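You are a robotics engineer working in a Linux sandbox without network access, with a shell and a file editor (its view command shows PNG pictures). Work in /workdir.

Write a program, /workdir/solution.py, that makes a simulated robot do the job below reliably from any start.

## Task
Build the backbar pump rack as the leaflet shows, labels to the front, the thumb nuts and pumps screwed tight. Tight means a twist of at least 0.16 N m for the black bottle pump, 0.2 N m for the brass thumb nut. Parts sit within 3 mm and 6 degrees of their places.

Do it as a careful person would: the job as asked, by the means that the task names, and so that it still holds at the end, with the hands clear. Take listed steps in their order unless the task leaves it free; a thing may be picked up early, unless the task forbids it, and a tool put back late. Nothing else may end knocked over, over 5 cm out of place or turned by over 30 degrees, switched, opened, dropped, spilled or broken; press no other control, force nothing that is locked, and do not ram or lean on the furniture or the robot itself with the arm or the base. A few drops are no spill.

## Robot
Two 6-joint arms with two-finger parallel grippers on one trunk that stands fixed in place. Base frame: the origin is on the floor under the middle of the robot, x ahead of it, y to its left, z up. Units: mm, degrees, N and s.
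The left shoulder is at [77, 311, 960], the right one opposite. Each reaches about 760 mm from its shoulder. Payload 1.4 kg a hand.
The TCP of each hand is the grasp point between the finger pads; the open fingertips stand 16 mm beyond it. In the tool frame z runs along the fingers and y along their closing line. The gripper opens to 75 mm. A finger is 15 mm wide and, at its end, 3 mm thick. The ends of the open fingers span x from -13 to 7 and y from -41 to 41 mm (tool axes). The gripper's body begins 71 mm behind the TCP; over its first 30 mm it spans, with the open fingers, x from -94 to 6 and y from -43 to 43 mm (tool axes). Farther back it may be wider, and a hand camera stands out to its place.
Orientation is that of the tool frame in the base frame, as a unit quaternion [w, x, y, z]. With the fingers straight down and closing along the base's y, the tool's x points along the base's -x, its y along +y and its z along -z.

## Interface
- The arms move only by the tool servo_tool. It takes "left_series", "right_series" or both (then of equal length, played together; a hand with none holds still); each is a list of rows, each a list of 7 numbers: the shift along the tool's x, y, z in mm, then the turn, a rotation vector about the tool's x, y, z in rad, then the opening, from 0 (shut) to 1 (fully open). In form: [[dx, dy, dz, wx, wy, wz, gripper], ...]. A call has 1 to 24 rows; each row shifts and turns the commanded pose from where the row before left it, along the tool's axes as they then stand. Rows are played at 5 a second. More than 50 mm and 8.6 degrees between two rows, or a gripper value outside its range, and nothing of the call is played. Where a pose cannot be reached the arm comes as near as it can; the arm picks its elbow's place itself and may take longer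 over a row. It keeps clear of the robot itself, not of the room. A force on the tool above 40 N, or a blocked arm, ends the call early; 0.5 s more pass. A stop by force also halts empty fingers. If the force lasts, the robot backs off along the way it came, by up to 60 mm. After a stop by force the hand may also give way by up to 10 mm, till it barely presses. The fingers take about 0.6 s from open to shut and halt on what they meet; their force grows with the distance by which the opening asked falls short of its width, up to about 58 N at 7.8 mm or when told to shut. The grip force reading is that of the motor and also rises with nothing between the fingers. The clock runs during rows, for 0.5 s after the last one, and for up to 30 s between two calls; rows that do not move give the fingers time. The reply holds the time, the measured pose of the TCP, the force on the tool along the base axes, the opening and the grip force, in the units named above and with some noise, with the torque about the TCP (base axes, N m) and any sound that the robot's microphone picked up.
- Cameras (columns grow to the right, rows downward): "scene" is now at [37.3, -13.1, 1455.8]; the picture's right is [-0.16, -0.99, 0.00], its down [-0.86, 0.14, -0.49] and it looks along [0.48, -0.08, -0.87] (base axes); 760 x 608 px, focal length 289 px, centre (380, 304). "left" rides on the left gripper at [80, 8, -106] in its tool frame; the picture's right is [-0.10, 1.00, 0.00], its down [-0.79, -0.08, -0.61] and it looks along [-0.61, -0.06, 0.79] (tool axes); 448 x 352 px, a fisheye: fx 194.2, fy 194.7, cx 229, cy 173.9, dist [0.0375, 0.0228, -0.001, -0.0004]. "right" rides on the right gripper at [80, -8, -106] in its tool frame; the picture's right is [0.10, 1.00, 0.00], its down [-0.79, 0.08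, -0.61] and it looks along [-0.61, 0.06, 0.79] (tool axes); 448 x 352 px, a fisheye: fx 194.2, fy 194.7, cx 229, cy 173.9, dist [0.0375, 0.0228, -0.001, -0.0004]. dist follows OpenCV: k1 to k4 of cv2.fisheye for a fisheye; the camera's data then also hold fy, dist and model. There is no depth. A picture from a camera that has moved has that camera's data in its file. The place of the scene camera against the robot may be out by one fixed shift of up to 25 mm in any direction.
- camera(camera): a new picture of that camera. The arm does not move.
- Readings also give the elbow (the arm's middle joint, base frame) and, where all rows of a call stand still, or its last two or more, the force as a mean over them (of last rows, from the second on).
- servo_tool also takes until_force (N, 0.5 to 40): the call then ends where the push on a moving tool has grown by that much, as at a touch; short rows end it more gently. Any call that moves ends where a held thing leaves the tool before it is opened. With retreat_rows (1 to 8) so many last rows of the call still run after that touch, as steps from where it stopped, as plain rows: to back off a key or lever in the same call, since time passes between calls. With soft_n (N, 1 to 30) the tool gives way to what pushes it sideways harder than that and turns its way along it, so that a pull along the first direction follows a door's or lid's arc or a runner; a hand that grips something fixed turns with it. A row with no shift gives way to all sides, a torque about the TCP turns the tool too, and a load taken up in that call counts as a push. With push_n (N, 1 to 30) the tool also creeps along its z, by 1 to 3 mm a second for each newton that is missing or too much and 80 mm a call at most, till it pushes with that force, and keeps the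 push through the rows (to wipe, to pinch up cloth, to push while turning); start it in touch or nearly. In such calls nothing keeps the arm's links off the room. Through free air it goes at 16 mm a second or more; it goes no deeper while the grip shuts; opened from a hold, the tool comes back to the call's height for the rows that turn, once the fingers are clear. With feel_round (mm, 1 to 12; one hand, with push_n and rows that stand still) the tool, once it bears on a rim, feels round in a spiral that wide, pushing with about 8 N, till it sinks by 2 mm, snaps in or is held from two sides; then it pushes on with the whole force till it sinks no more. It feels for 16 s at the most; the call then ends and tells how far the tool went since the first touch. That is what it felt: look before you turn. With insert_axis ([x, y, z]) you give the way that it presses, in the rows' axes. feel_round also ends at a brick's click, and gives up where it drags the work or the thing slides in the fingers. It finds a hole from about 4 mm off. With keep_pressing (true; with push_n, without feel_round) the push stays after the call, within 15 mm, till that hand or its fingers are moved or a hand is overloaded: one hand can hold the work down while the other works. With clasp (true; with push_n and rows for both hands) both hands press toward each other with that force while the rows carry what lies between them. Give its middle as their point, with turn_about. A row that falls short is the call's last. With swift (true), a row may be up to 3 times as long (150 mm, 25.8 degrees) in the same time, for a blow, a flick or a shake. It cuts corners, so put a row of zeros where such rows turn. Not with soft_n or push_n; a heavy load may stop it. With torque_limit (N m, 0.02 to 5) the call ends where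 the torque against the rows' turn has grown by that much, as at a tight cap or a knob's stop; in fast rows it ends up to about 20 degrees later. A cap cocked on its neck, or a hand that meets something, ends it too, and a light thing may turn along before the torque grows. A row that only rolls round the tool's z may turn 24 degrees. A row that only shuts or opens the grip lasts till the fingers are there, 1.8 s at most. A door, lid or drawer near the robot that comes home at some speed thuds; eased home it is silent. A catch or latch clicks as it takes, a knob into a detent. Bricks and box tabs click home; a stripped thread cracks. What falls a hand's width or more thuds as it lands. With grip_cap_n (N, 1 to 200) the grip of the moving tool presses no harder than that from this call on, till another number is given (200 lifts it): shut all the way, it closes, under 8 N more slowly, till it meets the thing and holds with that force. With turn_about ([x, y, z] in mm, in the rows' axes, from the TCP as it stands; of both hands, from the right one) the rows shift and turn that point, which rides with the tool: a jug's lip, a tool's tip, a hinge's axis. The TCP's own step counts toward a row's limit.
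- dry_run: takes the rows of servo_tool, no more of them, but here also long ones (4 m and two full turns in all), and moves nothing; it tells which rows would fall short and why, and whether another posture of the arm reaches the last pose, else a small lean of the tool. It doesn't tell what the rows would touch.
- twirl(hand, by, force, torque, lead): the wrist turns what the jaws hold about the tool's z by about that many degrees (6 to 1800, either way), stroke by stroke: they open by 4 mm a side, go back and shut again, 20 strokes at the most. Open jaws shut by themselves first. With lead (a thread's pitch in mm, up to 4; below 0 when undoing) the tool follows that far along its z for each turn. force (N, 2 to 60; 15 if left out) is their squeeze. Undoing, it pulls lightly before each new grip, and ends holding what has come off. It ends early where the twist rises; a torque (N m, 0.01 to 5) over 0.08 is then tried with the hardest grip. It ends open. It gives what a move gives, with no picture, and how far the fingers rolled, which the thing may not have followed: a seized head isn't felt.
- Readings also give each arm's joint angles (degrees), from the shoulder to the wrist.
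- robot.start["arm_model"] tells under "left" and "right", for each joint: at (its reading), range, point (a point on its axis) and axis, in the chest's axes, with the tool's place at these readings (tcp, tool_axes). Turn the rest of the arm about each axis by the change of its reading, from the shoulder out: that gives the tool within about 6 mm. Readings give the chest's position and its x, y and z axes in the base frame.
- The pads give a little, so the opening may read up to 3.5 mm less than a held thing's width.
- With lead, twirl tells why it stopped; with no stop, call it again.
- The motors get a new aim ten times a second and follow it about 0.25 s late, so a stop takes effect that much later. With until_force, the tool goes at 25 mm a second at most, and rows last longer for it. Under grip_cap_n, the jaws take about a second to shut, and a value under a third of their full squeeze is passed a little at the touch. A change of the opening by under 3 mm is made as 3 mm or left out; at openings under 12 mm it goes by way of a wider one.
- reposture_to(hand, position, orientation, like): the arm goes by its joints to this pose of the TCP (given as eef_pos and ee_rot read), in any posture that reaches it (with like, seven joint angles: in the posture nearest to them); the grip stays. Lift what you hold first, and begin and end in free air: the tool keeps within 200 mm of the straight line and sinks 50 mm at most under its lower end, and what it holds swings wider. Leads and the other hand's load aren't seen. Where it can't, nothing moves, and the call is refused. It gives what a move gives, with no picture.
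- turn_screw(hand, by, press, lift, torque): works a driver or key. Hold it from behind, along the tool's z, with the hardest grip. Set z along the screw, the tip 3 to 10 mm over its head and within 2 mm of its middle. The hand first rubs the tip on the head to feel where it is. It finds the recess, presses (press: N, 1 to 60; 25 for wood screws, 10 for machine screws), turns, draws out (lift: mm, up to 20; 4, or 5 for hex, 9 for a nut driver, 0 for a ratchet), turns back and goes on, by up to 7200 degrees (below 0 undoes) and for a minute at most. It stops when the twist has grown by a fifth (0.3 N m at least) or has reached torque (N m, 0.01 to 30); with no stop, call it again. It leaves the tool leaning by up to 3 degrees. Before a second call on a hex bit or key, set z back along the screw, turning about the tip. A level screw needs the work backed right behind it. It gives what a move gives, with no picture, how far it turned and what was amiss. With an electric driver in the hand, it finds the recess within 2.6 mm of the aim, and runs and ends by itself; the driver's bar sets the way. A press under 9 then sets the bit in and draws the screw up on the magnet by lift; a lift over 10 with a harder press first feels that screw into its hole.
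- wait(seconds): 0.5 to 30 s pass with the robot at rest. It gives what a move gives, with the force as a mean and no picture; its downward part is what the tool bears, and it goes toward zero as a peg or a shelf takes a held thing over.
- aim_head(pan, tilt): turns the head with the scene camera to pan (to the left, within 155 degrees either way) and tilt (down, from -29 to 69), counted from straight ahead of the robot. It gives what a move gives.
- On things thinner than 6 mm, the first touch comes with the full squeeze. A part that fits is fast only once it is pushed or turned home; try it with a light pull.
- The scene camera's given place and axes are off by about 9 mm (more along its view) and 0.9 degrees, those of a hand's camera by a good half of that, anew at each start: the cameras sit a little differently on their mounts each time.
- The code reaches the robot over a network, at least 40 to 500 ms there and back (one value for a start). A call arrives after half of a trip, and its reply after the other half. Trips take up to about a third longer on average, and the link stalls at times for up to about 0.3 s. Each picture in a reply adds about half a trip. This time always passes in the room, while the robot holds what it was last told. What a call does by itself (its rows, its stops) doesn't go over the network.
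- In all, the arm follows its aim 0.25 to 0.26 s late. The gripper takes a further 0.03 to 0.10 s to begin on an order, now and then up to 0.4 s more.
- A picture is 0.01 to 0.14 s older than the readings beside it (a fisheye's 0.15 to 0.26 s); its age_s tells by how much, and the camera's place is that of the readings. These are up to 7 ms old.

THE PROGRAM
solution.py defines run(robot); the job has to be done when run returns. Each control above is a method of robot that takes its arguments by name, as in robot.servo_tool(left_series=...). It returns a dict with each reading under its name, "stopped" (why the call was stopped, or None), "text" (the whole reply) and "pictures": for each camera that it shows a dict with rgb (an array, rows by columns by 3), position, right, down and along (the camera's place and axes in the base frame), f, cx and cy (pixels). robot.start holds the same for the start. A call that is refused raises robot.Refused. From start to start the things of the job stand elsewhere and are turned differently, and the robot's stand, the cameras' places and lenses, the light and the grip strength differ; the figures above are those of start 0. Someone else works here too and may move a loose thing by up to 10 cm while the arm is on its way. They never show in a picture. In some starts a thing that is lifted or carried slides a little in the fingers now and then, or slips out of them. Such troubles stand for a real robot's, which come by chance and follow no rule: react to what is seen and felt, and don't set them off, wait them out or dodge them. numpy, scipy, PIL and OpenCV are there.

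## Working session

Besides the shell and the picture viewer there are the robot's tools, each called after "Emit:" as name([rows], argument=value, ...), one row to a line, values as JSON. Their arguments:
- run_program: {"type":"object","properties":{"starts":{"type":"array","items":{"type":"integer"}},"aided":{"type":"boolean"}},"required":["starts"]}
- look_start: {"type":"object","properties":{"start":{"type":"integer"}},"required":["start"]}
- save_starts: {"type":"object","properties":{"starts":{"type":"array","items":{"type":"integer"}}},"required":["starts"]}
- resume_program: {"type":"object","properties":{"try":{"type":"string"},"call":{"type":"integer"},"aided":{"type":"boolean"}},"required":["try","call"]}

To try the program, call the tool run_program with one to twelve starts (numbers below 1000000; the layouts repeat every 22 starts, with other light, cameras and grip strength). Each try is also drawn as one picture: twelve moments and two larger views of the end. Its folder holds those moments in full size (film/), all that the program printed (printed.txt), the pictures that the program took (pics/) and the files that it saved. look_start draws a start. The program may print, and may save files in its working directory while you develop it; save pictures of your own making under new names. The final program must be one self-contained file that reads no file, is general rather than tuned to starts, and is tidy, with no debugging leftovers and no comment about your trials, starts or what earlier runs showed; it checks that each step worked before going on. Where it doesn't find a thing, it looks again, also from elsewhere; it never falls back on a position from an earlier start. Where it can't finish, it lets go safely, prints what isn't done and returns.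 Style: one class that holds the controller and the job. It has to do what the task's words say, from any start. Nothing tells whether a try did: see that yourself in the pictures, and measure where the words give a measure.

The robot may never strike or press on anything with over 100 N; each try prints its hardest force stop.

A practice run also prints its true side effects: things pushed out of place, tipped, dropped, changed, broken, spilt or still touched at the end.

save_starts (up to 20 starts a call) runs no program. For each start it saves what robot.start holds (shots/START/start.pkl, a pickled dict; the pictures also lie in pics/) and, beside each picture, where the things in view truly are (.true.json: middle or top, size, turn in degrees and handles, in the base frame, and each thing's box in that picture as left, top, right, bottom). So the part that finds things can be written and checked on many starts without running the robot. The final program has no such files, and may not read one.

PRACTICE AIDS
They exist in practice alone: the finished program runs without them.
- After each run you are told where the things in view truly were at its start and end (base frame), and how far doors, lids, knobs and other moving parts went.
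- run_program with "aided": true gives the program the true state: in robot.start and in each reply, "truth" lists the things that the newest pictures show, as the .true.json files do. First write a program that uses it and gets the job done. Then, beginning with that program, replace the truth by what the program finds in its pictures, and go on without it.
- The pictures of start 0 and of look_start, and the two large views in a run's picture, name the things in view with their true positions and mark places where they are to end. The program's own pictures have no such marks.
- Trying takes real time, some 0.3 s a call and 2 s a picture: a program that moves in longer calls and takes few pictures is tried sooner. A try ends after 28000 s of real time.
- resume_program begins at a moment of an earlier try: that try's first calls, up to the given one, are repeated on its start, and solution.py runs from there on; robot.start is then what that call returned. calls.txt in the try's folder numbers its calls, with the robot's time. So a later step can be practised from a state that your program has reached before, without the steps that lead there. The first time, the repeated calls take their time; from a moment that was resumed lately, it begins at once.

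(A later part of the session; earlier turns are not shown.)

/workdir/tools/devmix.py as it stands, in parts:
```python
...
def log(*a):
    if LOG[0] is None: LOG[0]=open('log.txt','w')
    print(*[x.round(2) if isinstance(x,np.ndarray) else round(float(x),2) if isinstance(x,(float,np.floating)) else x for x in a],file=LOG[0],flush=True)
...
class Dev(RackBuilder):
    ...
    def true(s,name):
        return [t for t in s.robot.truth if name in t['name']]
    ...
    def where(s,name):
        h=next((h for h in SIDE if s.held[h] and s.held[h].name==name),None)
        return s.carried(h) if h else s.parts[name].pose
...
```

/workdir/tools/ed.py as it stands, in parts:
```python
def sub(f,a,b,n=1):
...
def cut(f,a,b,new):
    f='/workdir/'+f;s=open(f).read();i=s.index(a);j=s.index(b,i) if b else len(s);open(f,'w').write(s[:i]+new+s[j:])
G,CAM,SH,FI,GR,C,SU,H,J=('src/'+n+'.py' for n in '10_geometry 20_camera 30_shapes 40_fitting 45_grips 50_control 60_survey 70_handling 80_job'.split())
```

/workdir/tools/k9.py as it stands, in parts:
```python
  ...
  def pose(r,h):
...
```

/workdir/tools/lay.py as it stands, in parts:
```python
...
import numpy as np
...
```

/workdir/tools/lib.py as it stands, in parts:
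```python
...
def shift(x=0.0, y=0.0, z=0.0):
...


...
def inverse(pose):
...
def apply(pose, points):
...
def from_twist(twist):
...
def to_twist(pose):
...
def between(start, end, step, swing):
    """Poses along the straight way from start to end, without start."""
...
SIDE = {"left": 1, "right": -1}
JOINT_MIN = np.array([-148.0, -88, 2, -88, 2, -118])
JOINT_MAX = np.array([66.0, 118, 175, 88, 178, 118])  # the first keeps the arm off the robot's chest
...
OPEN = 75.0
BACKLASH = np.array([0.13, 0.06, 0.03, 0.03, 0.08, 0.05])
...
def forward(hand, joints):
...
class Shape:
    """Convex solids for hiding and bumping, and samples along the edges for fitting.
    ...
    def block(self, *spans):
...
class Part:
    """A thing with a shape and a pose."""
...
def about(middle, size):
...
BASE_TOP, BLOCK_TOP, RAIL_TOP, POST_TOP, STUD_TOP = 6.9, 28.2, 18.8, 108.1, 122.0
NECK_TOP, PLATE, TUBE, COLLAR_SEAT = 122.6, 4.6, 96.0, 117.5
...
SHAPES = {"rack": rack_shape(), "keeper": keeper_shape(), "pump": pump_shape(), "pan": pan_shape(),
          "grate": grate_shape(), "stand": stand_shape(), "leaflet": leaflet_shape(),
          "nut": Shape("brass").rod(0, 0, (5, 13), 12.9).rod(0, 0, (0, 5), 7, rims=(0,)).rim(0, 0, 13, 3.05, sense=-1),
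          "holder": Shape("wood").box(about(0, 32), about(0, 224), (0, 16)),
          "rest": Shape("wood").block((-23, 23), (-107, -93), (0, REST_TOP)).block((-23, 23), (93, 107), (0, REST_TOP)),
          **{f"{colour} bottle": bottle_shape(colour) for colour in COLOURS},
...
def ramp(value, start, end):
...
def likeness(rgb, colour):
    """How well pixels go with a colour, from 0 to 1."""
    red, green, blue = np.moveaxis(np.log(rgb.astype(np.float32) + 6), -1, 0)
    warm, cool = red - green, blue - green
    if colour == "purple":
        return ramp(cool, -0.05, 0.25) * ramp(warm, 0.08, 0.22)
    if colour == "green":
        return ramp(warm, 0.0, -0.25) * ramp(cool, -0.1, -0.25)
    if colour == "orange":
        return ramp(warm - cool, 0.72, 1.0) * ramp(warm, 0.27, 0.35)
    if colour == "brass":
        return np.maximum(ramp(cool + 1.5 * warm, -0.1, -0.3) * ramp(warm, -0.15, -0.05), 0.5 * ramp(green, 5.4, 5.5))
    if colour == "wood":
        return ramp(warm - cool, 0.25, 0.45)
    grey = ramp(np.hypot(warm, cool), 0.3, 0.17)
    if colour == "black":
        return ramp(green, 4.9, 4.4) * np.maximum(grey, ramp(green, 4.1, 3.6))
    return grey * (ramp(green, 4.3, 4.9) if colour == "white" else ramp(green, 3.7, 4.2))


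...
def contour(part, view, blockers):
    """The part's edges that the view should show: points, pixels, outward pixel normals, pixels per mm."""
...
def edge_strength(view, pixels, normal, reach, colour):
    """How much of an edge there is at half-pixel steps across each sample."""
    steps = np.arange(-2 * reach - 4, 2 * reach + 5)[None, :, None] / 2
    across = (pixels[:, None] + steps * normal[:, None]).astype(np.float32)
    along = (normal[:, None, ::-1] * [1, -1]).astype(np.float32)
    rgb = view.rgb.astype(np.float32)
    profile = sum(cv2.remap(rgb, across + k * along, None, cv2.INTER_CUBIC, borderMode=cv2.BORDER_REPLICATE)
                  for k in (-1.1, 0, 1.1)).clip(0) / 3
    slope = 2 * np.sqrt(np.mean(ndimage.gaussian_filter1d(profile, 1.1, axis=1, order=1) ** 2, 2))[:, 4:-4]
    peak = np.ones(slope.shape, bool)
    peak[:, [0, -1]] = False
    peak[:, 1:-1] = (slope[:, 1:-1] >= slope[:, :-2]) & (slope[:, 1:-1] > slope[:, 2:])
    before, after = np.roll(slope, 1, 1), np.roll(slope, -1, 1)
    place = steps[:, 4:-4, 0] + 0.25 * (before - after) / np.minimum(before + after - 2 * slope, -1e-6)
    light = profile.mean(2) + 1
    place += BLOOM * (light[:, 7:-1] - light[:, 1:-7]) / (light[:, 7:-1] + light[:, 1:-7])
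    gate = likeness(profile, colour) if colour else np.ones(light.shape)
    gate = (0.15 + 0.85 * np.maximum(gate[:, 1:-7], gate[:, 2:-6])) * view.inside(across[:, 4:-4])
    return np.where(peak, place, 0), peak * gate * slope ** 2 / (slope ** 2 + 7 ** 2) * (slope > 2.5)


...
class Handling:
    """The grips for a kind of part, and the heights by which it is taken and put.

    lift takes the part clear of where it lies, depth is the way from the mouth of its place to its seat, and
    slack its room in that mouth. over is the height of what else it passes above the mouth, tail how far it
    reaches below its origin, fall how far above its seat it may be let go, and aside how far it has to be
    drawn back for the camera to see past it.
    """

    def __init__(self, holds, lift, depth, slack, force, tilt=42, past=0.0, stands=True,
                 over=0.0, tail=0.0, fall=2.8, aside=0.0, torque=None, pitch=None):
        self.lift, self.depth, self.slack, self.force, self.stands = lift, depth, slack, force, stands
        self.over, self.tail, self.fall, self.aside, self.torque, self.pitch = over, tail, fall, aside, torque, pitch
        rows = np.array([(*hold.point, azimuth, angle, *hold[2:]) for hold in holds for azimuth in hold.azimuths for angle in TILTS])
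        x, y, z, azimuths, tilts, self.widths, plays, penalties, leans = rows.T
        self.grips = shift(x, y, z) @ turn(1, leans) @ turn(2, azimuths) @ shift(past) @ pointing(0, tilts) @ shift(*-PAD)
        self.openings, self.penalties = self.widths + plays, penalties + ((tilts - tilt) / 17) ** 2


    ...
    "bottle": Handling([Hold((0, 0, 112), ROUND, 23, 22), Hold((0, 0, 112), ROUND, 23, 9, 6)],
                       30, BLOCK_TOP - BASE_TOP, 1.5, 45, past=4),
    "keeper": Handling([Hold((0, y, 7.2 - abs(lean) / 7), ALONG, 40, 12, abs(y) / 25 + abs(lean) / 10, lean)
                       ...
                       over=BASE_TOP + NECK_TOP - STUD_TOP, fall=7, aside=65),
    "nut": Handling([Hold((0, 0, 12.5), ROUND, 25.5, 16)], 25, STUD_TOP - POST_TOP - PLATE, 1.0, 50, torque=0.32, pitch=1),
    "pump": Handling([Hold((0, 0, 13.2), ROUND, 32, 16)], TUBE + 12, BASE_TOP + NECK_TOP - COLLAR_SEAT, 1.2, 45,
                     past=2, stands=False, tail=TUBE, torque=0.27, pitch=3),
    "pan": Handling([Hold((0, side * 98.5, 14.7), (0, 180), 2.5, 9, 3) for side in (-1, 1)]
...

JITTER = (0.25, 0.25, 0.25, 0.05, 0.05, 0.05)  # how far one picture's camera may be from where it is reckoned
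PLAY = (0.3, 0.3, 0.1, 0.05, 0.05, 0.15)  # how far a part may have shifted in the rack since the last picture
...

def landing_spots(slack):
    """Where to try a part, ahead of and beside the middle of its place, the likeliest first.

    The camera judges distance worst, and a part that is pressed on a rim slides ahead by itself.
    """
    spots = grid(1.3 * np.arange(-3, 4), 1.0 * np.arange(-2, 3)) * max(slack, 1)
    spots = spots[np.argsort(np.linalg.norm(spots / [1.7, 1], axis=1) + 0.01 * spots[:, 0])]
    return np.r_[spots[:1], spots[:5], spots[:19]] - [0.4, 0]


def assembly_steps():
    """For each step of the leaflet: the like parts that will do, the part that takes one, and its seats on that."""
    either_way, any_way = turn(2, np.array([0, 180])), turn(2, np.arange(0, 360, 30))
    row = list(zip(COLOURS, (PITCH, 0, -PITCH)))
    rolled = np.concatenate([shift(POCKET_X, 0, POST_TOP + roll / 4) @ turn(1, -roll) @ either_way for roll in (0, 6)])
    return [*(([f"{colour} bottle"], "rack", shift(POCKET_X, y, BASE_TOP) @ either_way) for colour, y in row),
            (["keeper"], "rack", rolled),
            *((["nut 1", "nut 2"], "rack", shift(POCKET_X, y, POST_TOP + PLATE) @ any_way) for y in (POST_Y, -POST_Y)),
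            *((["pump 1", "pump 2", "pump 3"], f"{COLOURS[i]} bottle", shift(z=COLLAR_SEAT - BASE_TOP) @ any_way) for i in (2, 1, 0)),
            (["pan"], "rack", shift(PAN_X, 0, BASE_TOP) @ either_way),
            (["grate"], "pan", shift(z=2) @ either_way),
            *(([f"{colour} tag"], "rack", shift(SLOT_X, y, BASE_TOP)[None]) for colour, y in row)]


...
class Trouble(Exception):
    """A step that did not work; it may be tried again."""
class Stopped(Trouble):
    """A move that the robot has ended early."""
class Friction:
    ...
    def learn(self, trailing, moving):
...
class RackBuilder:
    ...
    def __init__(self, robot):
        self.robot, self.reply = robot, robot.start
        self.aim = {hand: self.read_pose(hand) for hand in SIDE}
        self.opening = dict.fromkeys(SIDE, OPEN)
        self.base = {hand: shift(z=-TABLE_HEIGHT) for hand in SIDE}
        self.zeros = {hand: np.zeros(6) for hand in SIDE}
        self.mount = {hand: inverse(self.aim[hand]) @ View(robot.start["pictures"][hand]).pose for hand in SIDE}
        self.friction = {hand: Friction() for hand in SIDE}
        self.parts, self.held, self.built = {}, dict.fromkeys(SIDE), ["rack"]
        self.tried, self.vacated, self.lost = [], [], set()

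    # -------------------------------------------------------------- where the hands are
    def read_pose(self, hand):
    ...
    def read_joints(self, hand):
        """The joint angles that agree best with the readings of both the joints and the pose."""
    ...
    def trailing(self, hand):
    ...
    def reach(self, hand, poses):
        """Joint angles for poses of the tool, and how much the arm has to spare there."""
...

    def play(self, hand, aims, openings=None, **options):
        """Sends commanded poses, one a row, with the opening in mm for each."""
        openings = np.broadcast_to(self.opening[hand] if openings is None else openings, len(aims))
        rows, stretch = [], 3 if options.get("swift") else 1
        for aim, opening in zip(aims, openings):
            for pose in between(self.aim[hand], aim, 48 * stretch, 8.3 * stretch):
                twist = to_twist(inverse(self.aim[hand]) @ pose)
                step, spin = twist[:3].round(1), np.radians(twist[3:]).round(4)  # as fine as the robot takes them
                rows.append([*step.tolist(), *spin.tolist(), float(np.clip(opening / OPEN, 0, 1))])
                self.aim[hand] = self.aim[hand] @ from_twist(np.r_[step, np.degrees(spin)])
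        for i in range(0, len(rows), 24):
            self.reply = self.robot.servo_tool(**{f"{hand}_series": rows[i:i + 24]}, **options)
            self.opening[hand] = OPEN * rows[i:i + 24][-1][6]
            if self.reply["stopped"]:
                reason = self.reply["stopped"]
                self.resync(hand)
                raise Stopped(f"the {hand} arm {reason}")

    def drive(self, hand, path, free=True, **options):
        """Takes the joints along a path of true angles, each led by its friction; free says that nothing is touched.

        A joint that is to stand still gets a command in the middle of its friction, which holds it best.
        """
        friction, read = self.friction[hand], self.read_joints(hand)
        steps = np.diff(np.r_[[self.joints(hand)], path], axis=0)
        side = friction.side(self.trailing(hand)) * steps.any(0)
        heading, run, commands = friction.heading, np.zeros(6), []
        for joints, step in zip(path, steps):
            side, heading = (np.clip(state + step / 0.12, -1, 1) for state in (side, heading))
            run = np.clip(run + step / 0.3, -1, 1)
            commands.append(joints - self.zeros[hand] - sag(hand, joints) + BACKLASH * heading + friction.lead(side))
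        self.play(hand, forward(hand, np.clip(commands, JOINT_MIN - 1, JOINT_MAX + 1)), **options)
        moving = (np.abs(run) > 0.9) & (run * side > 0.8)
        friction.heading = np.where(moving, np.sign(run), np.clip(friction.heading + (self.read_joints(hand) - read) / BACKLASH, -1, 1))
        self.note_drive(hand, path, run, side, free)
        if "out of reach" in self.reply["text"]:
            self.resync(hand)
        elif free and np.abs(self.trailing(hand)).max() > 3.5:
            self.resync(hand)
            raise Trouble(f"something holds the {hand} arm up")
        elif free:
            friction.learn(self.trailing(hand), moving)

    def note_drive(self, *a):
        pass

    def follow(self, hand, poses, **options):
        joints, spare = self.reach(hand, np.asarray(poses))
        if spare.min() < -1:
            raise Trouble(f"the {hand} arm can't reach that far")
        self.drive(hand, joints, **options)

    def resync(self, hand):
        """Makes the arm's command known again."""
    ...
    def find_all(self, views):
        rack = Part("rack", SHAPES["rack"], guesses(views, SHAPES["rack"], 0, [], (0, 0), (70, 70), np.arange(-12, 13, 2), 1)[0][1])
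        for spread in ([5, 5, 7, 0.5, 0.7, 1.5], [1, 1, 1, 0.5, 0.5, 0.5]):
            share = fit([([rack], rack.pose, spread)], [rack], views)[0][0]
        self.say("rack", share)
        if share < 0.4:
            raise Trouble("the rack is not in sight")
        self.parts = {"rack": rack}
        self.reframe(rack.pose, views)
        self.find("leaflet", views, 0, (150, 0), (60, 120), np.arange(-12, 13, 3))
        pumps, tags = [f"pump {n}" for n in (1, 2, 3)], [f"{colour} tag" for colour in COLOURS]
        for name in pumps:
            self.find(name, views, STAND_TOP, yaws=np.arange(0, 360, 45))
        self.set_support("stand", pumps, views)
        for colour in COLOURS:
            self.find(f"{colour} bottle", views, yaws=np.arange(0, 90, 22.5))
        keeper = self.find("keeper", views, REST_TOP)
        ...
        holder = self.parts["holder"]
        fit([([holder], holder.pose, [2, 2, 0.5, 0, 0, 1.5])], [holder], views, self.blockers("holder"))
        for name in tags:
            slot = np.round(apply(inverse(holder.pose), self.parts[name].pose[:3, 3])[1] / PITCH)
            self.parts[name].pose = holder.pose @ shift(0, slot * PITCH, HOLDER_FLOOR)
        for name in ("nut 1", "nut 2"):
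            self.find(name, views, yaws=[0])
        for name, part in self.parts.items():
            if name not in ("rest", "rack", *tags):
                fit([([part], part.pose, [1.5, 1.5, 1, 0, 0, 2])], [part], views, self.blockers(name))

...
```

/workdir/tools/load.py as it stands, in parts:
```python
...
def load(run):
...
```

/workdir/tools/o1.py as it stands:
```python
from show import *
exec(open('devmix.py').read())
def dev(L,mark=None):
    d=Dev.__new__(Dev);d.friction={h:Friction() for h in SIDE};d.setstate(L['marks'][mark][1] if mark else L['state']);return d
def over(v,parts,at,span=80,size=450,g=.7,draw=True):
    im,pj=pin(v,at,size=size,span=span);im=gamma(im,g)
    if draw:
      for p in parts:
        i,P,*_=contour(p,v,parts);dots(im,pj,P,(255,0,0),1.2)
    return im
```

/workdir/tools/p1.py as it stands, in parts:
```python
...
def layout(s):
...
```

```bash
cd /workdir/tools; python3 q6.py 034 bottle 5 | cut -c1-190 | awk 'gsub(/\|/,"|")>1'; python3 - <<'E'
from o1 import *
import re
for s,a,b in ((7,85,130),(10,55,110),(13,300,340),(16,115,160)):
    L=load(f'034_start{s}');T=open(f'/workdir/runs/034_start{s}/log.txt').read().split('\n')
    k=0
    for v in L['views']:
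        if a<=v.call<=b:
            t=max([t for t in v.truth if 'bottle' in t['name'] and 'pump' not in t['name']],key=lambda t:t['centre'][2]);r=[t for t in v.truth if 'pump rack' in t['name']]
            if t['centre'][2]>825 and k<4: k+=1;print(s,v.call,t['name'][:14],t['centre'],t['yaw'],t['tilt'],r and (r[0]['centre'],r[0]['yaw']),[l.split('in hand')[1][14:75] for l in T if l.startswith(f'{v.call} ') and 'in hand' in l][:1])
E
```

```text
0:71l t60 |1.4 -0.2 -0.0 |-0.8 0.4 1.0 |-1.5 -0.0 0.4 |2.8 0.2 -1.5 L4.5 |-0.2 1.8 0.9  ERR -0.2 0.3 -0.8
0:340l t55 |-0.4 -0.1 -2.1 L3.1 |-1.0 -0.0 -2.9 L2.5 IN(0.6 0.1 -18.9)  ERR 1.2 1.3 -1.1
1:103l t45 |-1.5 -0.6 -1.1 |-1.1 -0.4 -3.6 L0.9 IN(0.1 -0.1 -20.4)  ERR 1.6 0.7 -0.5
2:74l t45 |-1.3 -0.5 -0.1 |-0.3 -0.0 -1.2 L1.2 IN(2.0 0.7 -20.1)  ERR 0.1 1.3 0.1
4:43l t40 |-0.9 0.2 -0.8 |0.1 -0.4 -2.2 L1.2 IN(1.4 -0.6 -20.1)  ERR 0.2 0.4 -0.2
4:78l t40 |-1.9 -0.4 -0.7 |-1.2 -0.0 -0.7 |-2.5 -0.1 -2.0 L0.9 IN(0.7 0.3 -20.4)  ERR 0.6 0.6 -0.2
7:73l t60 |0.5 -0.7 -1.4 L18.7 |-1.0 -1.3 -0.6 |-1.2 -1.5 0.4 |2.0 -0.4 -1.6 L18.9 |1.1 -0.8 -1.3 L11.9  ERR 0.1 -0.0 -0.7
9:43l t50 |0.2 0.2 0.1 |0.1 0.8 -1.8 L2.8 IN(0.5 0.9 -18.5)  ERR 0.8 0.5 -1.2
9:80l t50 |0.2 -0.2 -0.4 |0.5 -0.1 -0.4 |-1.8 -0.1 0.8 L0.8  ERR 0.0 1.6 -0.3
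9:174l t60 |0.1 0.2 0.3 |1.3 -0.2 0.9 |-2.1 -0.8 2.8 |1.2 0.6 -0.8 L1.7 IN(2.0 -0.1 -19.6)  ERR -1.0 0.3 -0.8
10:43l t65 |-0.7 -0.2 -1.0 |-0.1 0.1 -1.6 L20.1 |-2.2 -1.5 -1.1 L20.8 |1.4 0.4 -1.1 L19.5 |-0.5 0.4 -1.7 L18.7  ERR 1.1 0.1 -0.5
10:359l t75 |0.3 0.3 -1.1 |0.8 0.2 -0.3 |-1.2 -1.8 4.0 |1.1 1.7 -2.6 L2.1 IN(1.5 1.4 -19.2)  ERR -0.9 -0.5 -1.0
10:402l t50 |-0.5 -1.5 -0.1 |2.9 -0.9 2.6 |-0.8 -0.6 0.5 |0.8 -2.0 1.7 |-0.7 0.2 -4.8 L1.0 IN(-0.2 -1.1 -20.3)  ERR 1.8 1.1 0.1
12:108l t40 |-2.1 -0.9 -3.5 L2.9 |0.7 0.3 0.2 |-1.7 0.3 -0.2 |1.7 0.1 0.2 |-1.0 1.6 -0.8 L20.7 ..IN5(-0.1 -0.6 -19.9)  ERR 0.8 0.3 -1.8
13:43l t50 |-0.7 -0.6 -0.8 |-0.8 -0.2 -0.8 |-0.5 0.1 -3.2 L3.3 |0.9 0.4 0.7 |-0.1 1.2 0.6  ERR 1.0 1.8 -1.6
13:289l t40 |-1.3 -0.5 -1.2 |-1.7 -1.2 -0.7 |-2.4 -0.5 -1.2 L18.3 |0.4 -0.3 -1.4 L19.5 |-0.9 1.4 -0.7 ..IN7(-0.3 -1.1 -19.4)  ERR 1.2 1.2 -0.4
13:439l t50 |-0.2 -0.1 0.5 |-0.5 0.1 1.6 |-1.0 0.5 -0.2 |1.2 0.4 -3.2 L0.8 IN(2.0 0.9 -20.5)  ERR -1.7 1.5 0.0
16:105l t40 |-0.2 0.7 -2.0 L2.9 |0.6 0.3 -0.8 |-2.5 -0.4 1.6 |0.5 1.0 -1.5 L18.2 |-0.3 1.1 -0.3  ERR -0.1 0.4 -0.5
21:73r t50 |2.2 0.8 -1.1 |2.7 1.0 -1.4 L1.8 IN(3.6 0.1 -19.5)  ERR -0.7 -0.2 -0.5
7 89 orange backbar [614.0, 65.0, 849.0] -88.0 2 ([574.0, 65.0, 801.0], -90.0) [' 0.5 50.83 [-0.21 -0.36  4.01 -0.36  2.71 -0.3 ] [0.36 0.26 0']
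7 93 orange backbar [618.0, 63.0, 841.0] -88.0 2 ([574.0, 65.0, 801.0], -90.0) [' 0.5 51.7 [-0.19 -0.35  3.99 -0.44  2.66 -0.26] [0.36 0.26 0.']
7 102 orange backbar [615.0, 64.0, 832.0] -88.0 2 ([574.0, 65.0, 801.0], -90.0) [' 0.53 54.64 [-0.23 -0.33  4.03 -0.4   2.86 -0.3 ] [0.36 0.26 ']
7 109 orange backbar [618.0, 63.0, 836.0] -87.0 2 ([574.0, 65.0, 801.0], -90.0) [' 0.51 52.22 [-0.16 -0.43  4.06 -0.4   2.69 -0.26] [0.35 0.27 ']
10 60 purple backbar [566.0, -10.0, 843.0] 92.0 2 ([524.0, -85.0, 801.0], -90.0) [' 0.63 55.04 [-0.31 -0.31  3.59 -0.43  1.1  -0.39] [0.35 0.25 ']
10 63 purple backbar [569.0, -13.0, 838.0] 92.0 1 ([524.0, -85.0, 801.0], -90.0) [' 0.64 56.1 [-0.21 -0.34  3.5  -0.53  0.96 -0.33] [0.36 0.24 0']
10 68 purple backbar [567.0, -13.0, 837.0] 92.0 2 ([524.0, -85.0, 801.0], -90.0) [' 0.63 55.82 [-0.2  -0.33  3.49 -0.5   0.96 -0.26] [0.36 0.24 ']
10 80 purple backbar [567.0, -15.0, 839.0] 92.0 1 ([524.0, -85.0, 801.0], -90.0) [' 0.65 57.1 [-0.2  -0.38  3.51 -0.39  0.97 -0.17] [0.36 0.23 0']
13 308 purple backbar [568.0, 87.0, 852.0] 88.0 0 ([524.0, 15.0, 801.0], -90.0) [' 0.54 54.26 [ 0.14 -0.52  0.63 -1.26  0.32 -0.74] [0.37 0.25 ']
13 312 purple backbar [568.0, 85.0, 836.0] 87.0 0 ([524.0, 15.0, 801.0], -90.0) [' 0.49 50.46 [ 0.09 -0.53  0.51 -1.19  0.44 -0.89] [0.37 0.25 ']
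13 320 purple backbar [568.0, 87.0, 835.0] 88.0 0 ([524.0, 15.0, 801.0], -90.0) [' 0.52 52.48 [ 0.14 -0.57  0.71 -1.37  0.47 -0.85] [0.37 0.25 ']
13 331 purple backbar [567.0, 87.0, 838.0] 87.0 2 ([524.0, 15.0, 801.0], -90.0) [' 0.44 45.3 [ 0.02 -0.61  0.36 -1.29  0.26 -0.86] [0.38 0.25 0']
16 119 green backbar  [318.0, 288.0, 834.0] -99.0 1 ([474.0, 65.0, 801.0], -90.0) ['0.59 62.06 [ 0.01 -0.2   1.66  0.74 -0.31 -0.63] [0.36 0.22 0']
16 122 green backbar  [516.0, -3.0, 855.0] -92.0 1 ([474.0, 65.0, 801.0], -90.0) ['0.55 53.15 [ 0.   -0.06  1.84  0.78 -0.7  -0.6 ] [0.36 0.23 0']
16 126 green backbar  [520.0, -8.0, 842.0] -92.0 1 ([474.0, 65.0, 801.0], -90.0) ['0.56 52.41 [-0.03 -0.04  1.89  0.55 -0.19 -0.44] [0.36 0.24 0']
16 139 green backbar  [520.0, -8.0, 839.0] -92.0 1 ([474.0, 65.0, 801.0], -90.0) ['0.55 50.36 [-0.07  0.03  1.96  0.52 -0.11 -0.31] [0.36 0.24 0']
```

```bash
cd /workdir/tools; cat > b4.py <<'E'
from o1 import *
import lib
for s in (0,1,2,4,7,9,10,12,13,16,18,21):
    L=load(f'034_start{s}');d=dev(L,'surveyed');V=L['views'][:18];out=''
    for h in SIDE:
        for n in ('orange bottle','orange tag','holder'):
            p=d.parts[n];C=[]
            for v in V:
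                if v.hand!=h: continue
                i,P,px,nr,g=contour(p,v,list(d.parts.values()));q=(px-2*nr).round().astype(int)
                C+=[v.rgb[q[:,1].clip(0,351),q[:,0].clip(0,447)]]
            C=np.concatenate(C)
            if not len(C): continue
            l=np.log(C+6.);w,c=l[:,0]-l[:,1],l[:,2]-l[:,1]
            out+=' | %s w%.2f,%.2f wc%.2f,%.2f'%(n[7:8] or 'h',*np.percentile(w,[25,60]),*np.percentile(w-c,[25,60]))
    print(s,out)
E
python3 b4.py
```

```text
0  | b w0.35,0.46 wc0.80,1.18 | t w0.20,0.27 wc0.45,0.66 | h w0.16,0.20 wc0.40,0.51 | b w0.30,0.41 wc0.54,0.91 | t w0.28,0.35 wc0.69,0.89 | h w0.20,0.24 wc0.51,0.59
1  | b w0.33,0.43 wc0.73,1.08 | t w0.21,0.27 wc0.57,0.68 | h w0.17,0.20 wc0.44,0.51 | b w0.28,0.38 wc0.59,0.88 | t w0.25,0.33 wc0.67,0.86 | h w0.17,0.21 wc0.49,0.55
2  | b w0.45,0.58 wc1.02,1.45 | t w0.32,0.39 wc0.74,0.91 | h w0.26,0.30 wc0.58,0.68 | b w0.40,0.50 wc0.92,1.23 | t w0.34,0.41 wc0.81,1.00 | h w0.24,0.28 wc0.57,0.66
4  | b w0.29,0.42 wc0.78,1.17 | t w0.18,0.23 wc0.50,0.61 | h w0.15,0.17 wc0.42,0.47 | b w0.24,0.36 wc0.63,0.94 | t w0.24,0.35 wc0.63,0.89 | h w0.17,0.22 wc0.49,0.59
7  | b w0.34,0.46 wc0.78,1.19 | t w0.24,0.34 wc0.62,0.87 | h w0.18,0.22 wc0.48,0.57 | b w0.23,0.34 wc0.53,0.83 | t w0.22,0.30 wc0.64,0.86 | h w0.14,0.18 wc0.45,0.52
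9  | b w0.31,0.44 wc0.70,1.10 | t w0.20,0.27 wc0.47,0.67 | h w0.14,0.17 wc0.35,0.41 | b w0.30,0.43 wc0.72,1.08 | t w0.26,0.35 wc0.66,0.87 | h w0.18,0.21 wc0.45,0.51
10  | b w0.39,0.48 wc0.96,1.24 | t w0.26,0.32 wc0.64,0.82 | h w0.21,0.24 wc0.52,0.63 | b w0.39,0.48 wc0.97,1.25 | t w0.32,0.38 wc0.81,0.99 | h w0.23,0.26 wc0.60,0.69
12  | b w0.34,0.42 wc0.90,1.12 | t w0.19,0.27 wc0.51,0.70 | h w0.16,0.18 wc0.41,0.49 | b w0.30,0.42 wc0.70,0.99 | t w0.29,0.37 wc0.74,0.92 | h w0.21,0.24 wc0.56,0.63
13  | b w0.36,0.46 wc0.81,1.15 | t w0.21,0.27 wc0.53,0.69 | h w0.19,0.22 wc0.47,0.55 | b w0.29,0.46 wc0.62,1.05 | t w0.25,0.34 wc0.72,0.85 | h w0.22,0.28 wc0.54,0.66
16  | b w0.36,0.48 wc0.77,1.16 | t w0.26,0.30 wc0.60,0.73 | h w0.19,0.21 wc0.45,0.50 | b w0.34,0.45 wc0.75,1.04 | t w0.31,0.39 wc0.74,0.96 | h w0.21,0.25 wc0.53,0.60
18  | b w0.32,0.44 wc0.75,1.10 | t w0.37,0.46 wc0.88,1.17 | h w0.18,0.33 wc0.51,0.94 | b w0.34,0.44 wc0.82,1.18 | t w0.29,0.34 wc0.73,0.91 | h w0.17,0.20 wc0.48,0.55
21  | b w0.33,0.45 wc0.77,1.12 | t w0.22,0.28 wc0.55,0.70 | h w0.18,0.21 wc0.44,0.54 | b w0.33,0.42 wc0.80,1.11 | t w0.25,0.31 wc0.65,0.83 | h w0.16,0.21 wc0.44,0.54
```

```bash
cd /workdir/tools; python3 sk.py 10 880 972 | cut -c1-175 | tail -12; python3 sk.py 12 240 325 | cut -c1-175 | tail -8; python3 - <<'E'
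import json,numpy as np
for s in (0,1,4,9,12,18,19,21):
    T={}
    for c in ('scene','left','right'):
        j=json.load(open(f'../shots/{s}/pics/000_{c}.true.json'))
        for t in (j if isinstance(j,list) else j.get('things',j)): T[t['name']]=t
    print(s,[(k[:14],t.get('centre',t.get('top')),t['size']) for k,t in T.items() if any(w in k for w in('shirt','towel','cloth','table','pump rack'))])
print(list(T))
E
cat p1.py
```

```text
929 18 12 [1.0 0.2 0.9] 1.7 -109.4 <564 -151 834 y-173> <522 -85 801 y-91> | [0.15 0.07 0.09][-2.4 -1.9 0.6] 30.7 | T -82.5 
932 19 6 [ 0.0 -0.1 -0.5 ] 1.2 168.2 <571 -156 833 y104> <522 -85 801 y-91> | [0.06 -0.11 0.1][-2.6 -1.3 -0.1] 30.7 | T -37.4 
935 20 3 [ 0.6 -1.5 -1.3] 0.9 131.2 <570 -160 833 y72> <522 -85 801 y-91> | [0.05 -0.06 0.1][-2.8 -1.9 -0.3] 30.7 | T -14.9 
938 21 3 [ 3.6 -1.7 0.7] 0.6 121.8 <570 -161 833 y58> <522 -85 801 y-91> | [0.03 0.02 0.02][8.7 -1.8 -0.2] 36.1 | T -14.8 
949 22 12 [1.4 0.4 1.4] 0.6 105.9 <569 -162 833 y45> <522 -86 801 y-91> | [0.37 -0.06 0.12][-0.4 -1.2 -0.1] 31.2 | T -82.9 
952 23 7 [ 2.2 0.2 -0.5] -0.1 24.4 <560 -162 832 y-49> <522 -86 801 y-91> | [0.03 0.02 0.12][-0.9 -1.1 -0.9] 30.9 | T -44.7 
955 24 3 [-0.4 -1. -1.6] -0.3 -22.5 <559 -159 831 y-85> <522 -86 801 y-91> | [0.03 -0.13 0.12][-1.9 -1.4 -0.1] 30.4 | T -15.1 
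958 25 12 [0.4 2.2 2.2] -0.4 -37.4 <559 -157 831 y-100> <522 -86 801 y-91> | [-0.39 -0.13 0.23][-2.1 -1.7 0.0] 40.6 | T -81.1 
962 26 12 [1.2 0.4 1.2] -1.2 -110.0 <564 -152 831 y-180> <522 -86 801 y-91> | T -50.6 STOP
966 27 10 [-0.2 0.0 0.1] -1.5 -160.7 <567 -153 830 y159> <522 -86 801 y-91> | T -3.4 STOP
970 DONE pump 3 [  -0.2    0.     -1.5    -0.7     0.   -155.9] <566 -152 831 y162 t0> <565 -1
971 plan pump 2 left [ 5.9 9.6 41.0 48.5] 7.5 60.0 32.0
299 19 19 [ 0.2 -0.6 0.4 ] 0.9 158.9 <516 188 859 y138> <474 65 801 y-90> | [0.08 0.12 0.3][1.4 -1.5 0.6] 23.9 | T -133.6 
301 20 19 [-0.6 -0.1 0.1] 0.5 25.3 <517 188 859 y29> <474 65 801 y-90> | T -26.2 STOP
305 21 19 [ 0.2 -0.6 -0.5] 1.2 -0.9 <516 188 859 y29> <474 65 801 y-90> | [0.03 -0.38 0.44][-9.8 0.0 -0.2] 23.9 | T -133.0 
308 22 19 [ 0.0 -0.1 0.1] 1.1 -0.9 <517 188 859 y29> <474 65 801 y-90> | [-0.04 0.04 0.0][2.7 -0.5 -0.7] 0.9 | T -111.7 
312 23 19 [ 0.1 0.8 -0.5] 1.2 -0.9 <516 189 859 y30> <474 65 801 y-90> | [0.02 0.04 0.01][0.8 -0.6 -0.1] 0.0 | T -70.5 
316 24 19 [-0.7 0.2 0.0] 1.2 -0.9 <516 189 859 y30> <474 65 801 y-90> | [-0.01 -0.06 0.03][-3.1 0.3 -0.5] 0.9 | T -96.3 
320 25 19 [-0.1 -0.0 -0.2] 1.1 -0.9 <516 189 859 y30> <474 65 801 y-90> | [0.07 -0.01 0.51][-4.1 -0.9 -0.4] 23.9 | T -132.9 
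323 26 19 [ 0.8 -0.7 -0.3] 1.2 -0.9 <516 189 859 y30> <474 65 801 y-90> | T -4.1 STOP
from s5 import *
from lay import things
def layout(s):
    T=things(s);P=sorted([t for t in T if 'bottle pump' in t['name']],key=lambda t:t['centre'][0])
    F=flat_pose(*P[1]['centre'][:2],740,P[0]['yaw']+90)@shift(15.5+5.6,-283.5)
    d=RackBuilder.__new__(RackBuilder);d.base={h:inverse(F) for h in SIDE};d.zeros={h:np.zeros(6) for h in SIDE};d.held=dict.fromkeys(SIDE)
    d.parts={'rack':Part('rack',SHAPES['rack'],np.eye(4)),'leaflet':Part('leaflet',SHAPES['leaflet'],shift(135)),'stand':Part('stand',SHAPES['stand'],shift(-12.5,283.5))}
    cnt={}
    for t in T:
        p=inverse(F)@flat_pose(*t['centre'][:2],740,t['yaw']+90);n=t['name'];w=n.split()
        if 'backbar' in n: k,z=w[0]+' bottle',0
        elif 'name tag' in n: k,z=w[0]+' tag',5
        elif 'keeper' in n: k,z='keeper',14
        elif 'pump' in n and 'bottle' in n: k,z='pump',103;p=p@shift(5.6)
        elif w[-1] in('pan','grate','nut','holder'): k,z=w[-1],0
        else: continue
        name=k
        if k in('pump','nut'): cnt[k]=cnt.get(k,0)+1;name=f'{k} {cnt[k]}'
        d.parts[name]=Part(name,SHAPES[k],p@shift(z=z))
    d.parts['rest']=Part('rest',SHAPES['rest'],d.parts['keeper'].pose@shift(z=-14))
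    return d,F
def steps():
    two=lambda *p:[shift(*p),shift(*p)@turn(2,180)]
    ys=(72,0,-72)
    return ([(f'{c} bottle',two(42,y,BASE_TOP)) for c,y in zip(COLOURS,ys)]+[('keeper',two(42,0,POST_TOP))]
      +[(f'nut {k+1}',list(shift(42,y,POST_TOP+PLATE)@turn(2,np.arange(0,360,30)))) for k,y in enumerate((123,-123))]
      +[(f'pump {k+1}',list(shift(42,y,115)@turn(2,np.arange(0,360,30)))) for k,y in enumerate(ys)]
      +[('pan',two(PAN_X,0,BASE_TOP)),('grate',two(PAN_X,0,BASE_TOP+2))]+[(f'{c} tag',[shift(SLOT_X,y,BASE_TOP)]) for c,y in zip(COLOURS,ys)])
if __name__=='__main__':
  for s in map(int,sys.argv[1:]):
    d,F=layout(s);out=[];t=time.time()
    for name,goals in steps():
        if name not in d.parts: out.append('?');continue
        try:
            h,g,w,goal=d.plan(name,goals);P=goal@g
            out.append('%s%d/%d(%d,%d)'%(h[0],round(np.degrees(np.arctan2(P[1,2],P[0,2]))),round(180-lean_of(P)),d.report[1],d.report[2])+('y%d'%P[1,3] if name in('keeper','pan') else '')+('w%d'%w if name in ('pan','green tag') else ''))
        except Trouble: out.append('--'+name);goal=goals[0]
        d.parts[name].pose=goal
    print(s,int(F[0,3]),' '.join(out),round(time.time()-t),flush=True)Traceback (most recent call last):
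  File "<stdin>", line 7, in <module>
KeyError: 'size'
```

```bash
cd /workdir/tools; python3 - <<'E'
from p1 import *
import json
for s in (0,1,4,9,12,18,19,21):
    T={}
    for c in ('scene','left','right'):
        j=json.load(open(f'../shots/{s}/pics/000_{c}.true.json'))
        for t in (j if isinstance(j,list) else j.get('things',j)): T[t['name']]=t
    d,F=layout(s)
    print(s,[(k[:20],apply(inverse(F),t.get('centre',t.get('top'))).round(),t.get('extent',t.get('size_mm'))) for k,t in T.items() if any(w in k for w in('hirt','towel','cloth','table','bench'))], 'max y of parts',round(max(p.pose[1,3] for p in d.parts.values())),round(min(p.pose[1,3] for p in d.parts.values())))
print(list(T),t)
E
```

```text
0 [('small yellow t-shirt', array([-37., 594.,  30.]), None)] max y of parts 362 -374
1 [('small yellow t-shirt', array([-37., 594.,  30.]), None)] max y of parts 362 -384
4 [] max y of parts 372 -376
9 [('small yellow t-shirt', array([-37., 594.,  30.]), None)] max y of parts 364 -384
12 [('small yellow t-shirt', array([-37., 594.,  30.]), None)] max y of parts 358 -408
18 [] max y of parts 359 -421
19 [('small yellow t-shirt', array([-37., 594.,  30.]), None)] max y of parts 350 -354
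21 [('small yellow t-shirt', array([-37., 594.,  30.]), None)] max y of parts 362 -400
['purple backbar bottle', 'purple name tag', 'orange backbar bottle', 'orange name tag', 'green backbar bottle', 'green name tag', 'white keeper plate', 'black drip pan', 'steel drip grate', 'black bottle pump', 'brass thumb nut', 'small yellow t-shirt', 'wooden plate rest'] {'name': 'wooden plate rest', 'centre': [459.0, -263.0, 747.0], 'size': [44.0, 212.0, 14.0], 'yaw': -90.0, 'tilt': 0, 'foot_top_z': [740.0, 754.0], 'box': [176, 115, 192, 197]}
```

```bash
cd /workdir; mkdir -p old; cp -r src old/src034; cd tools; cat ed.py; cat > e1.py <<'E'
from ed import *
# ---- shapes / fitting
sub(SH,'''          "rest": Shape''','''          "deck": Shape().block((-95, 153), about(0, 886), (825, 862)),
          "rest": Shape''')
sub(FI,'''    if colour == "orange":
        return ramp(warm - cool, 0.72, 1.0) * ramp(warm, 0.27, 0.35)
''','''    if colour == "orange":
        return ramp(warm - cool, 0.72, 1.0) * ramp(warm, 0.27, 0.35)
    if colour == "tan":
        return ramp(warm - cool, 0.4, 0.68)
''')
sub(FI,'gate = likeness(profile, colour) if colour','gate = likeness(profile, "tan" if colour == "orange" else colour) if colour')
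sub(SU,'''        self.parts = {"rack": rack}
''','''        self.parts = {"rack": rack, "deck": Part("deck", SHAPES["deck"], self.base["right"])}
''')
sub(SU,'if name not in ("rest", "rack", *tags):','if name not in ("rest", "rack", "deck", *tags):')
# ---- grips
cut(GR,'    lift takes the part clear','        rows = np.array','''    lift takes the part clear of where it lies, depth is the way from the mouth of its place to its seat, and
    slack its room in that mouth. over is the height of what else it passes above the mouth, tail how far it
    reaches below its origin, fall how far above its seat it may be let go, and aside how far it has to be
    drawn back for the camera to see past it. short is by how much it is aimed short of its place, and
    slide how far it may slide in the fingers. A part with a thread has a torque and a pitch.
    """

    def __init__(self, holds, lift, depth, slack, force, tilt=42, past=0.0, stands=True, over=0.0, tail=0.0,
                 fall=4.0, aside=0.0, short=0.4, slide=7.0, torque=None, pitch=None):
        self.lift, self.depth, self.slack, self.force, self.stands = lift, depth, slack, force, stands
        self.over, self.tail, self.fall, self.aside, self.short, self.slide = over, tail, fall, aside, short, slide
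        self.torque, self.pitch = torque, pitch
''')
sub(GR,'30, BLOCK_TOP - BASE_TOP, 1.5, 45, past=4),','30, BLOCK_TOP - BASE_TOP, 1.5, 45, past=4, fall=8),')
sub(GR,'''25, STUD_TOP - POST_TOP - PLATE, 1.0, 50, torque=0.32, pitch=1),''','''25, STUD_TOP - POST_TOP - PLATE, 1.0, 50,
                    short=1.1, slide=3.5, torque=0.32, pitch=1),''')
sub(GR,'past=2, stands=False, tail=TUBE, torque=0.27, pitch=3),','stands=False, tail=TUBE, short=0.7, torque=0.27, pitch=3),')
sub(GR,'def landing_spots(slack):','def landing_spots(how):')
sub(GR,'* max(slack, 1)','* max(how.slack, 1)')
sub(GR,'- [0.4, 0]','- [how.short, 0]')
sub(GR,'''JITTER = ''','''FREE_DROP = 3.0  # how far a part drops over its stud or neck before the thread takes
FIRST_TWIST = 45.0
JITTER = ''')
sub(GR,'''def assembly_steps():''','''def nozzle_zone(tilt):
    """The angles from straight ahead between which a pump's nozzle is in the way of a closing finger."""
    return 1.37 * tilt - 14, 150


def assembly_steps():''')
sub(GR,'shift(z=COLLAR_SEAT - BASE_TOP) @ any_way)','shift(z=COLLAR_SEAT - BASE_TOP)[None])')
# ---- control
sub(C,'''        self.tried, self.vacated, self.lost = [], [], set()
''','''        self.tried, self.vacated, self.lost, self.to_go = [], [], set(), {}
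''')
cut(C,'    def play(self','    def drive(self','''    def play(self, hand, aims, openings=None, **options):
        """Sends commanded poses, one a row, with the opening in mm for each; tells whether all were within reach."""
        openings = np.broadcast_to(self.opening[hand] if openings is None else openings, len(aims))
        rows, stretch, reached = [], 3 if options.get("swift") else 1, True
        for aim, opening in zip(aims, openings):
            for pose in between(self.aim[hand], aim, 48 * stretch, 8.3 * stretch):
                twist = to_twist(inverse(self.aim[hand]) @ pose)
                twist *= np.abs(twist * [1, 1, 1, 10, 10, 10]).max() > 0.08  # only a row of zeros waits for the fingers
                step, spin = twist[:3].round(1), np.radians(twist[3:]).round(4)  # as fine as the robot takes them
                rows.append([*step.tolist(), *spin.tolist(), float(np.clip(opening / OPEN, 0, 1))])
                self.aim[hand] = self.aim[hand] @ from_twist(np.r_[step, np.degrees(spin)])
        for i in range(0, len(rows), 24):
            self.reply = self.robot.servo_tool(**{f"{hand}_series": rows[i:i + 24]}, **options)
            self.opening[hand] = OPEN * rows[i:i + 24][-1][6]
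            reached &= "out of reach" not in self.reply["text"]
            if self.reply["stopped"]:
                reason = self.reply["stopped"]
                self.resync(hand)
                raise Stopped(f"the {hand} arm {reason}")
        if not reached:
            self.resync(hand)
        return reached

''')
cut(C,'        self.play(hand, forward(hand, np.clip(commands','    def note_drive','''        free &= self.play(hand, forward(hand, np.clip(commands, JOINT_MIN - 1, JOINT_MAX + 1)), **options)
        for _ in range(3):
            if free and np.abs(self.trailing(hand)).max() > 2:  # the arm may still be on its way
                self.play(hand, [self.aim[hand]] * 2)
        moving = (np.abs(run) > 0.9) & (run * side > 0.8)
        friction.heading = np.where(moving, np.sign(run), np.clip(friction.heading + (self.read_joints(hand) - read) / BACKLASH, -1, 1))
        self.note_drive(hand, path, run, side, free)
        if free and np.abs(self.trailing(hand)).max() > 3.5:
            lag = to_twist(inverse(self.read_pose(hand)) @ self.aim[hand])
            self.resync(hand)
            if np.linalg.norm(lag[:3]) > 14 or np.linalg.norm(lag[3:]) > 3.5:
                raise Trouble(f"something holds the {hand} arm up")
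        elif free and np.abs(self.trailing(hand)).max() < 2:
            friction.learn(self.trailing(hand), moving)

''')
sub(C,'if spare.min() < -1:','if spare.min() < -5:')
E
python3 e1.py
```

```text
def sub(f,a,b,n=1):
    f='/workdir/'+f;s=open(f).read();assert s.count(a)>=1,(f,a);assert n==0 or s.count(a)==n,(f,a,s.count(a));open(f,'w').write(s.replace(a,b))
def cut(f,a,b,new):
    f='/workdir/'+f;s=open(f).read();i=s.index(a);j=s.index(b,i) if b else len(s);open(f,'w').write(s[:i]+new+s[j:])
G,CAM,SH,FI,GR,C,SU,H,J=('src/'+n+'.py' for n in '10_geometry 20_camera 30_shapes 40_fitting 45_grips 50_control 60_survey 70_handling 80_job'.split())
```

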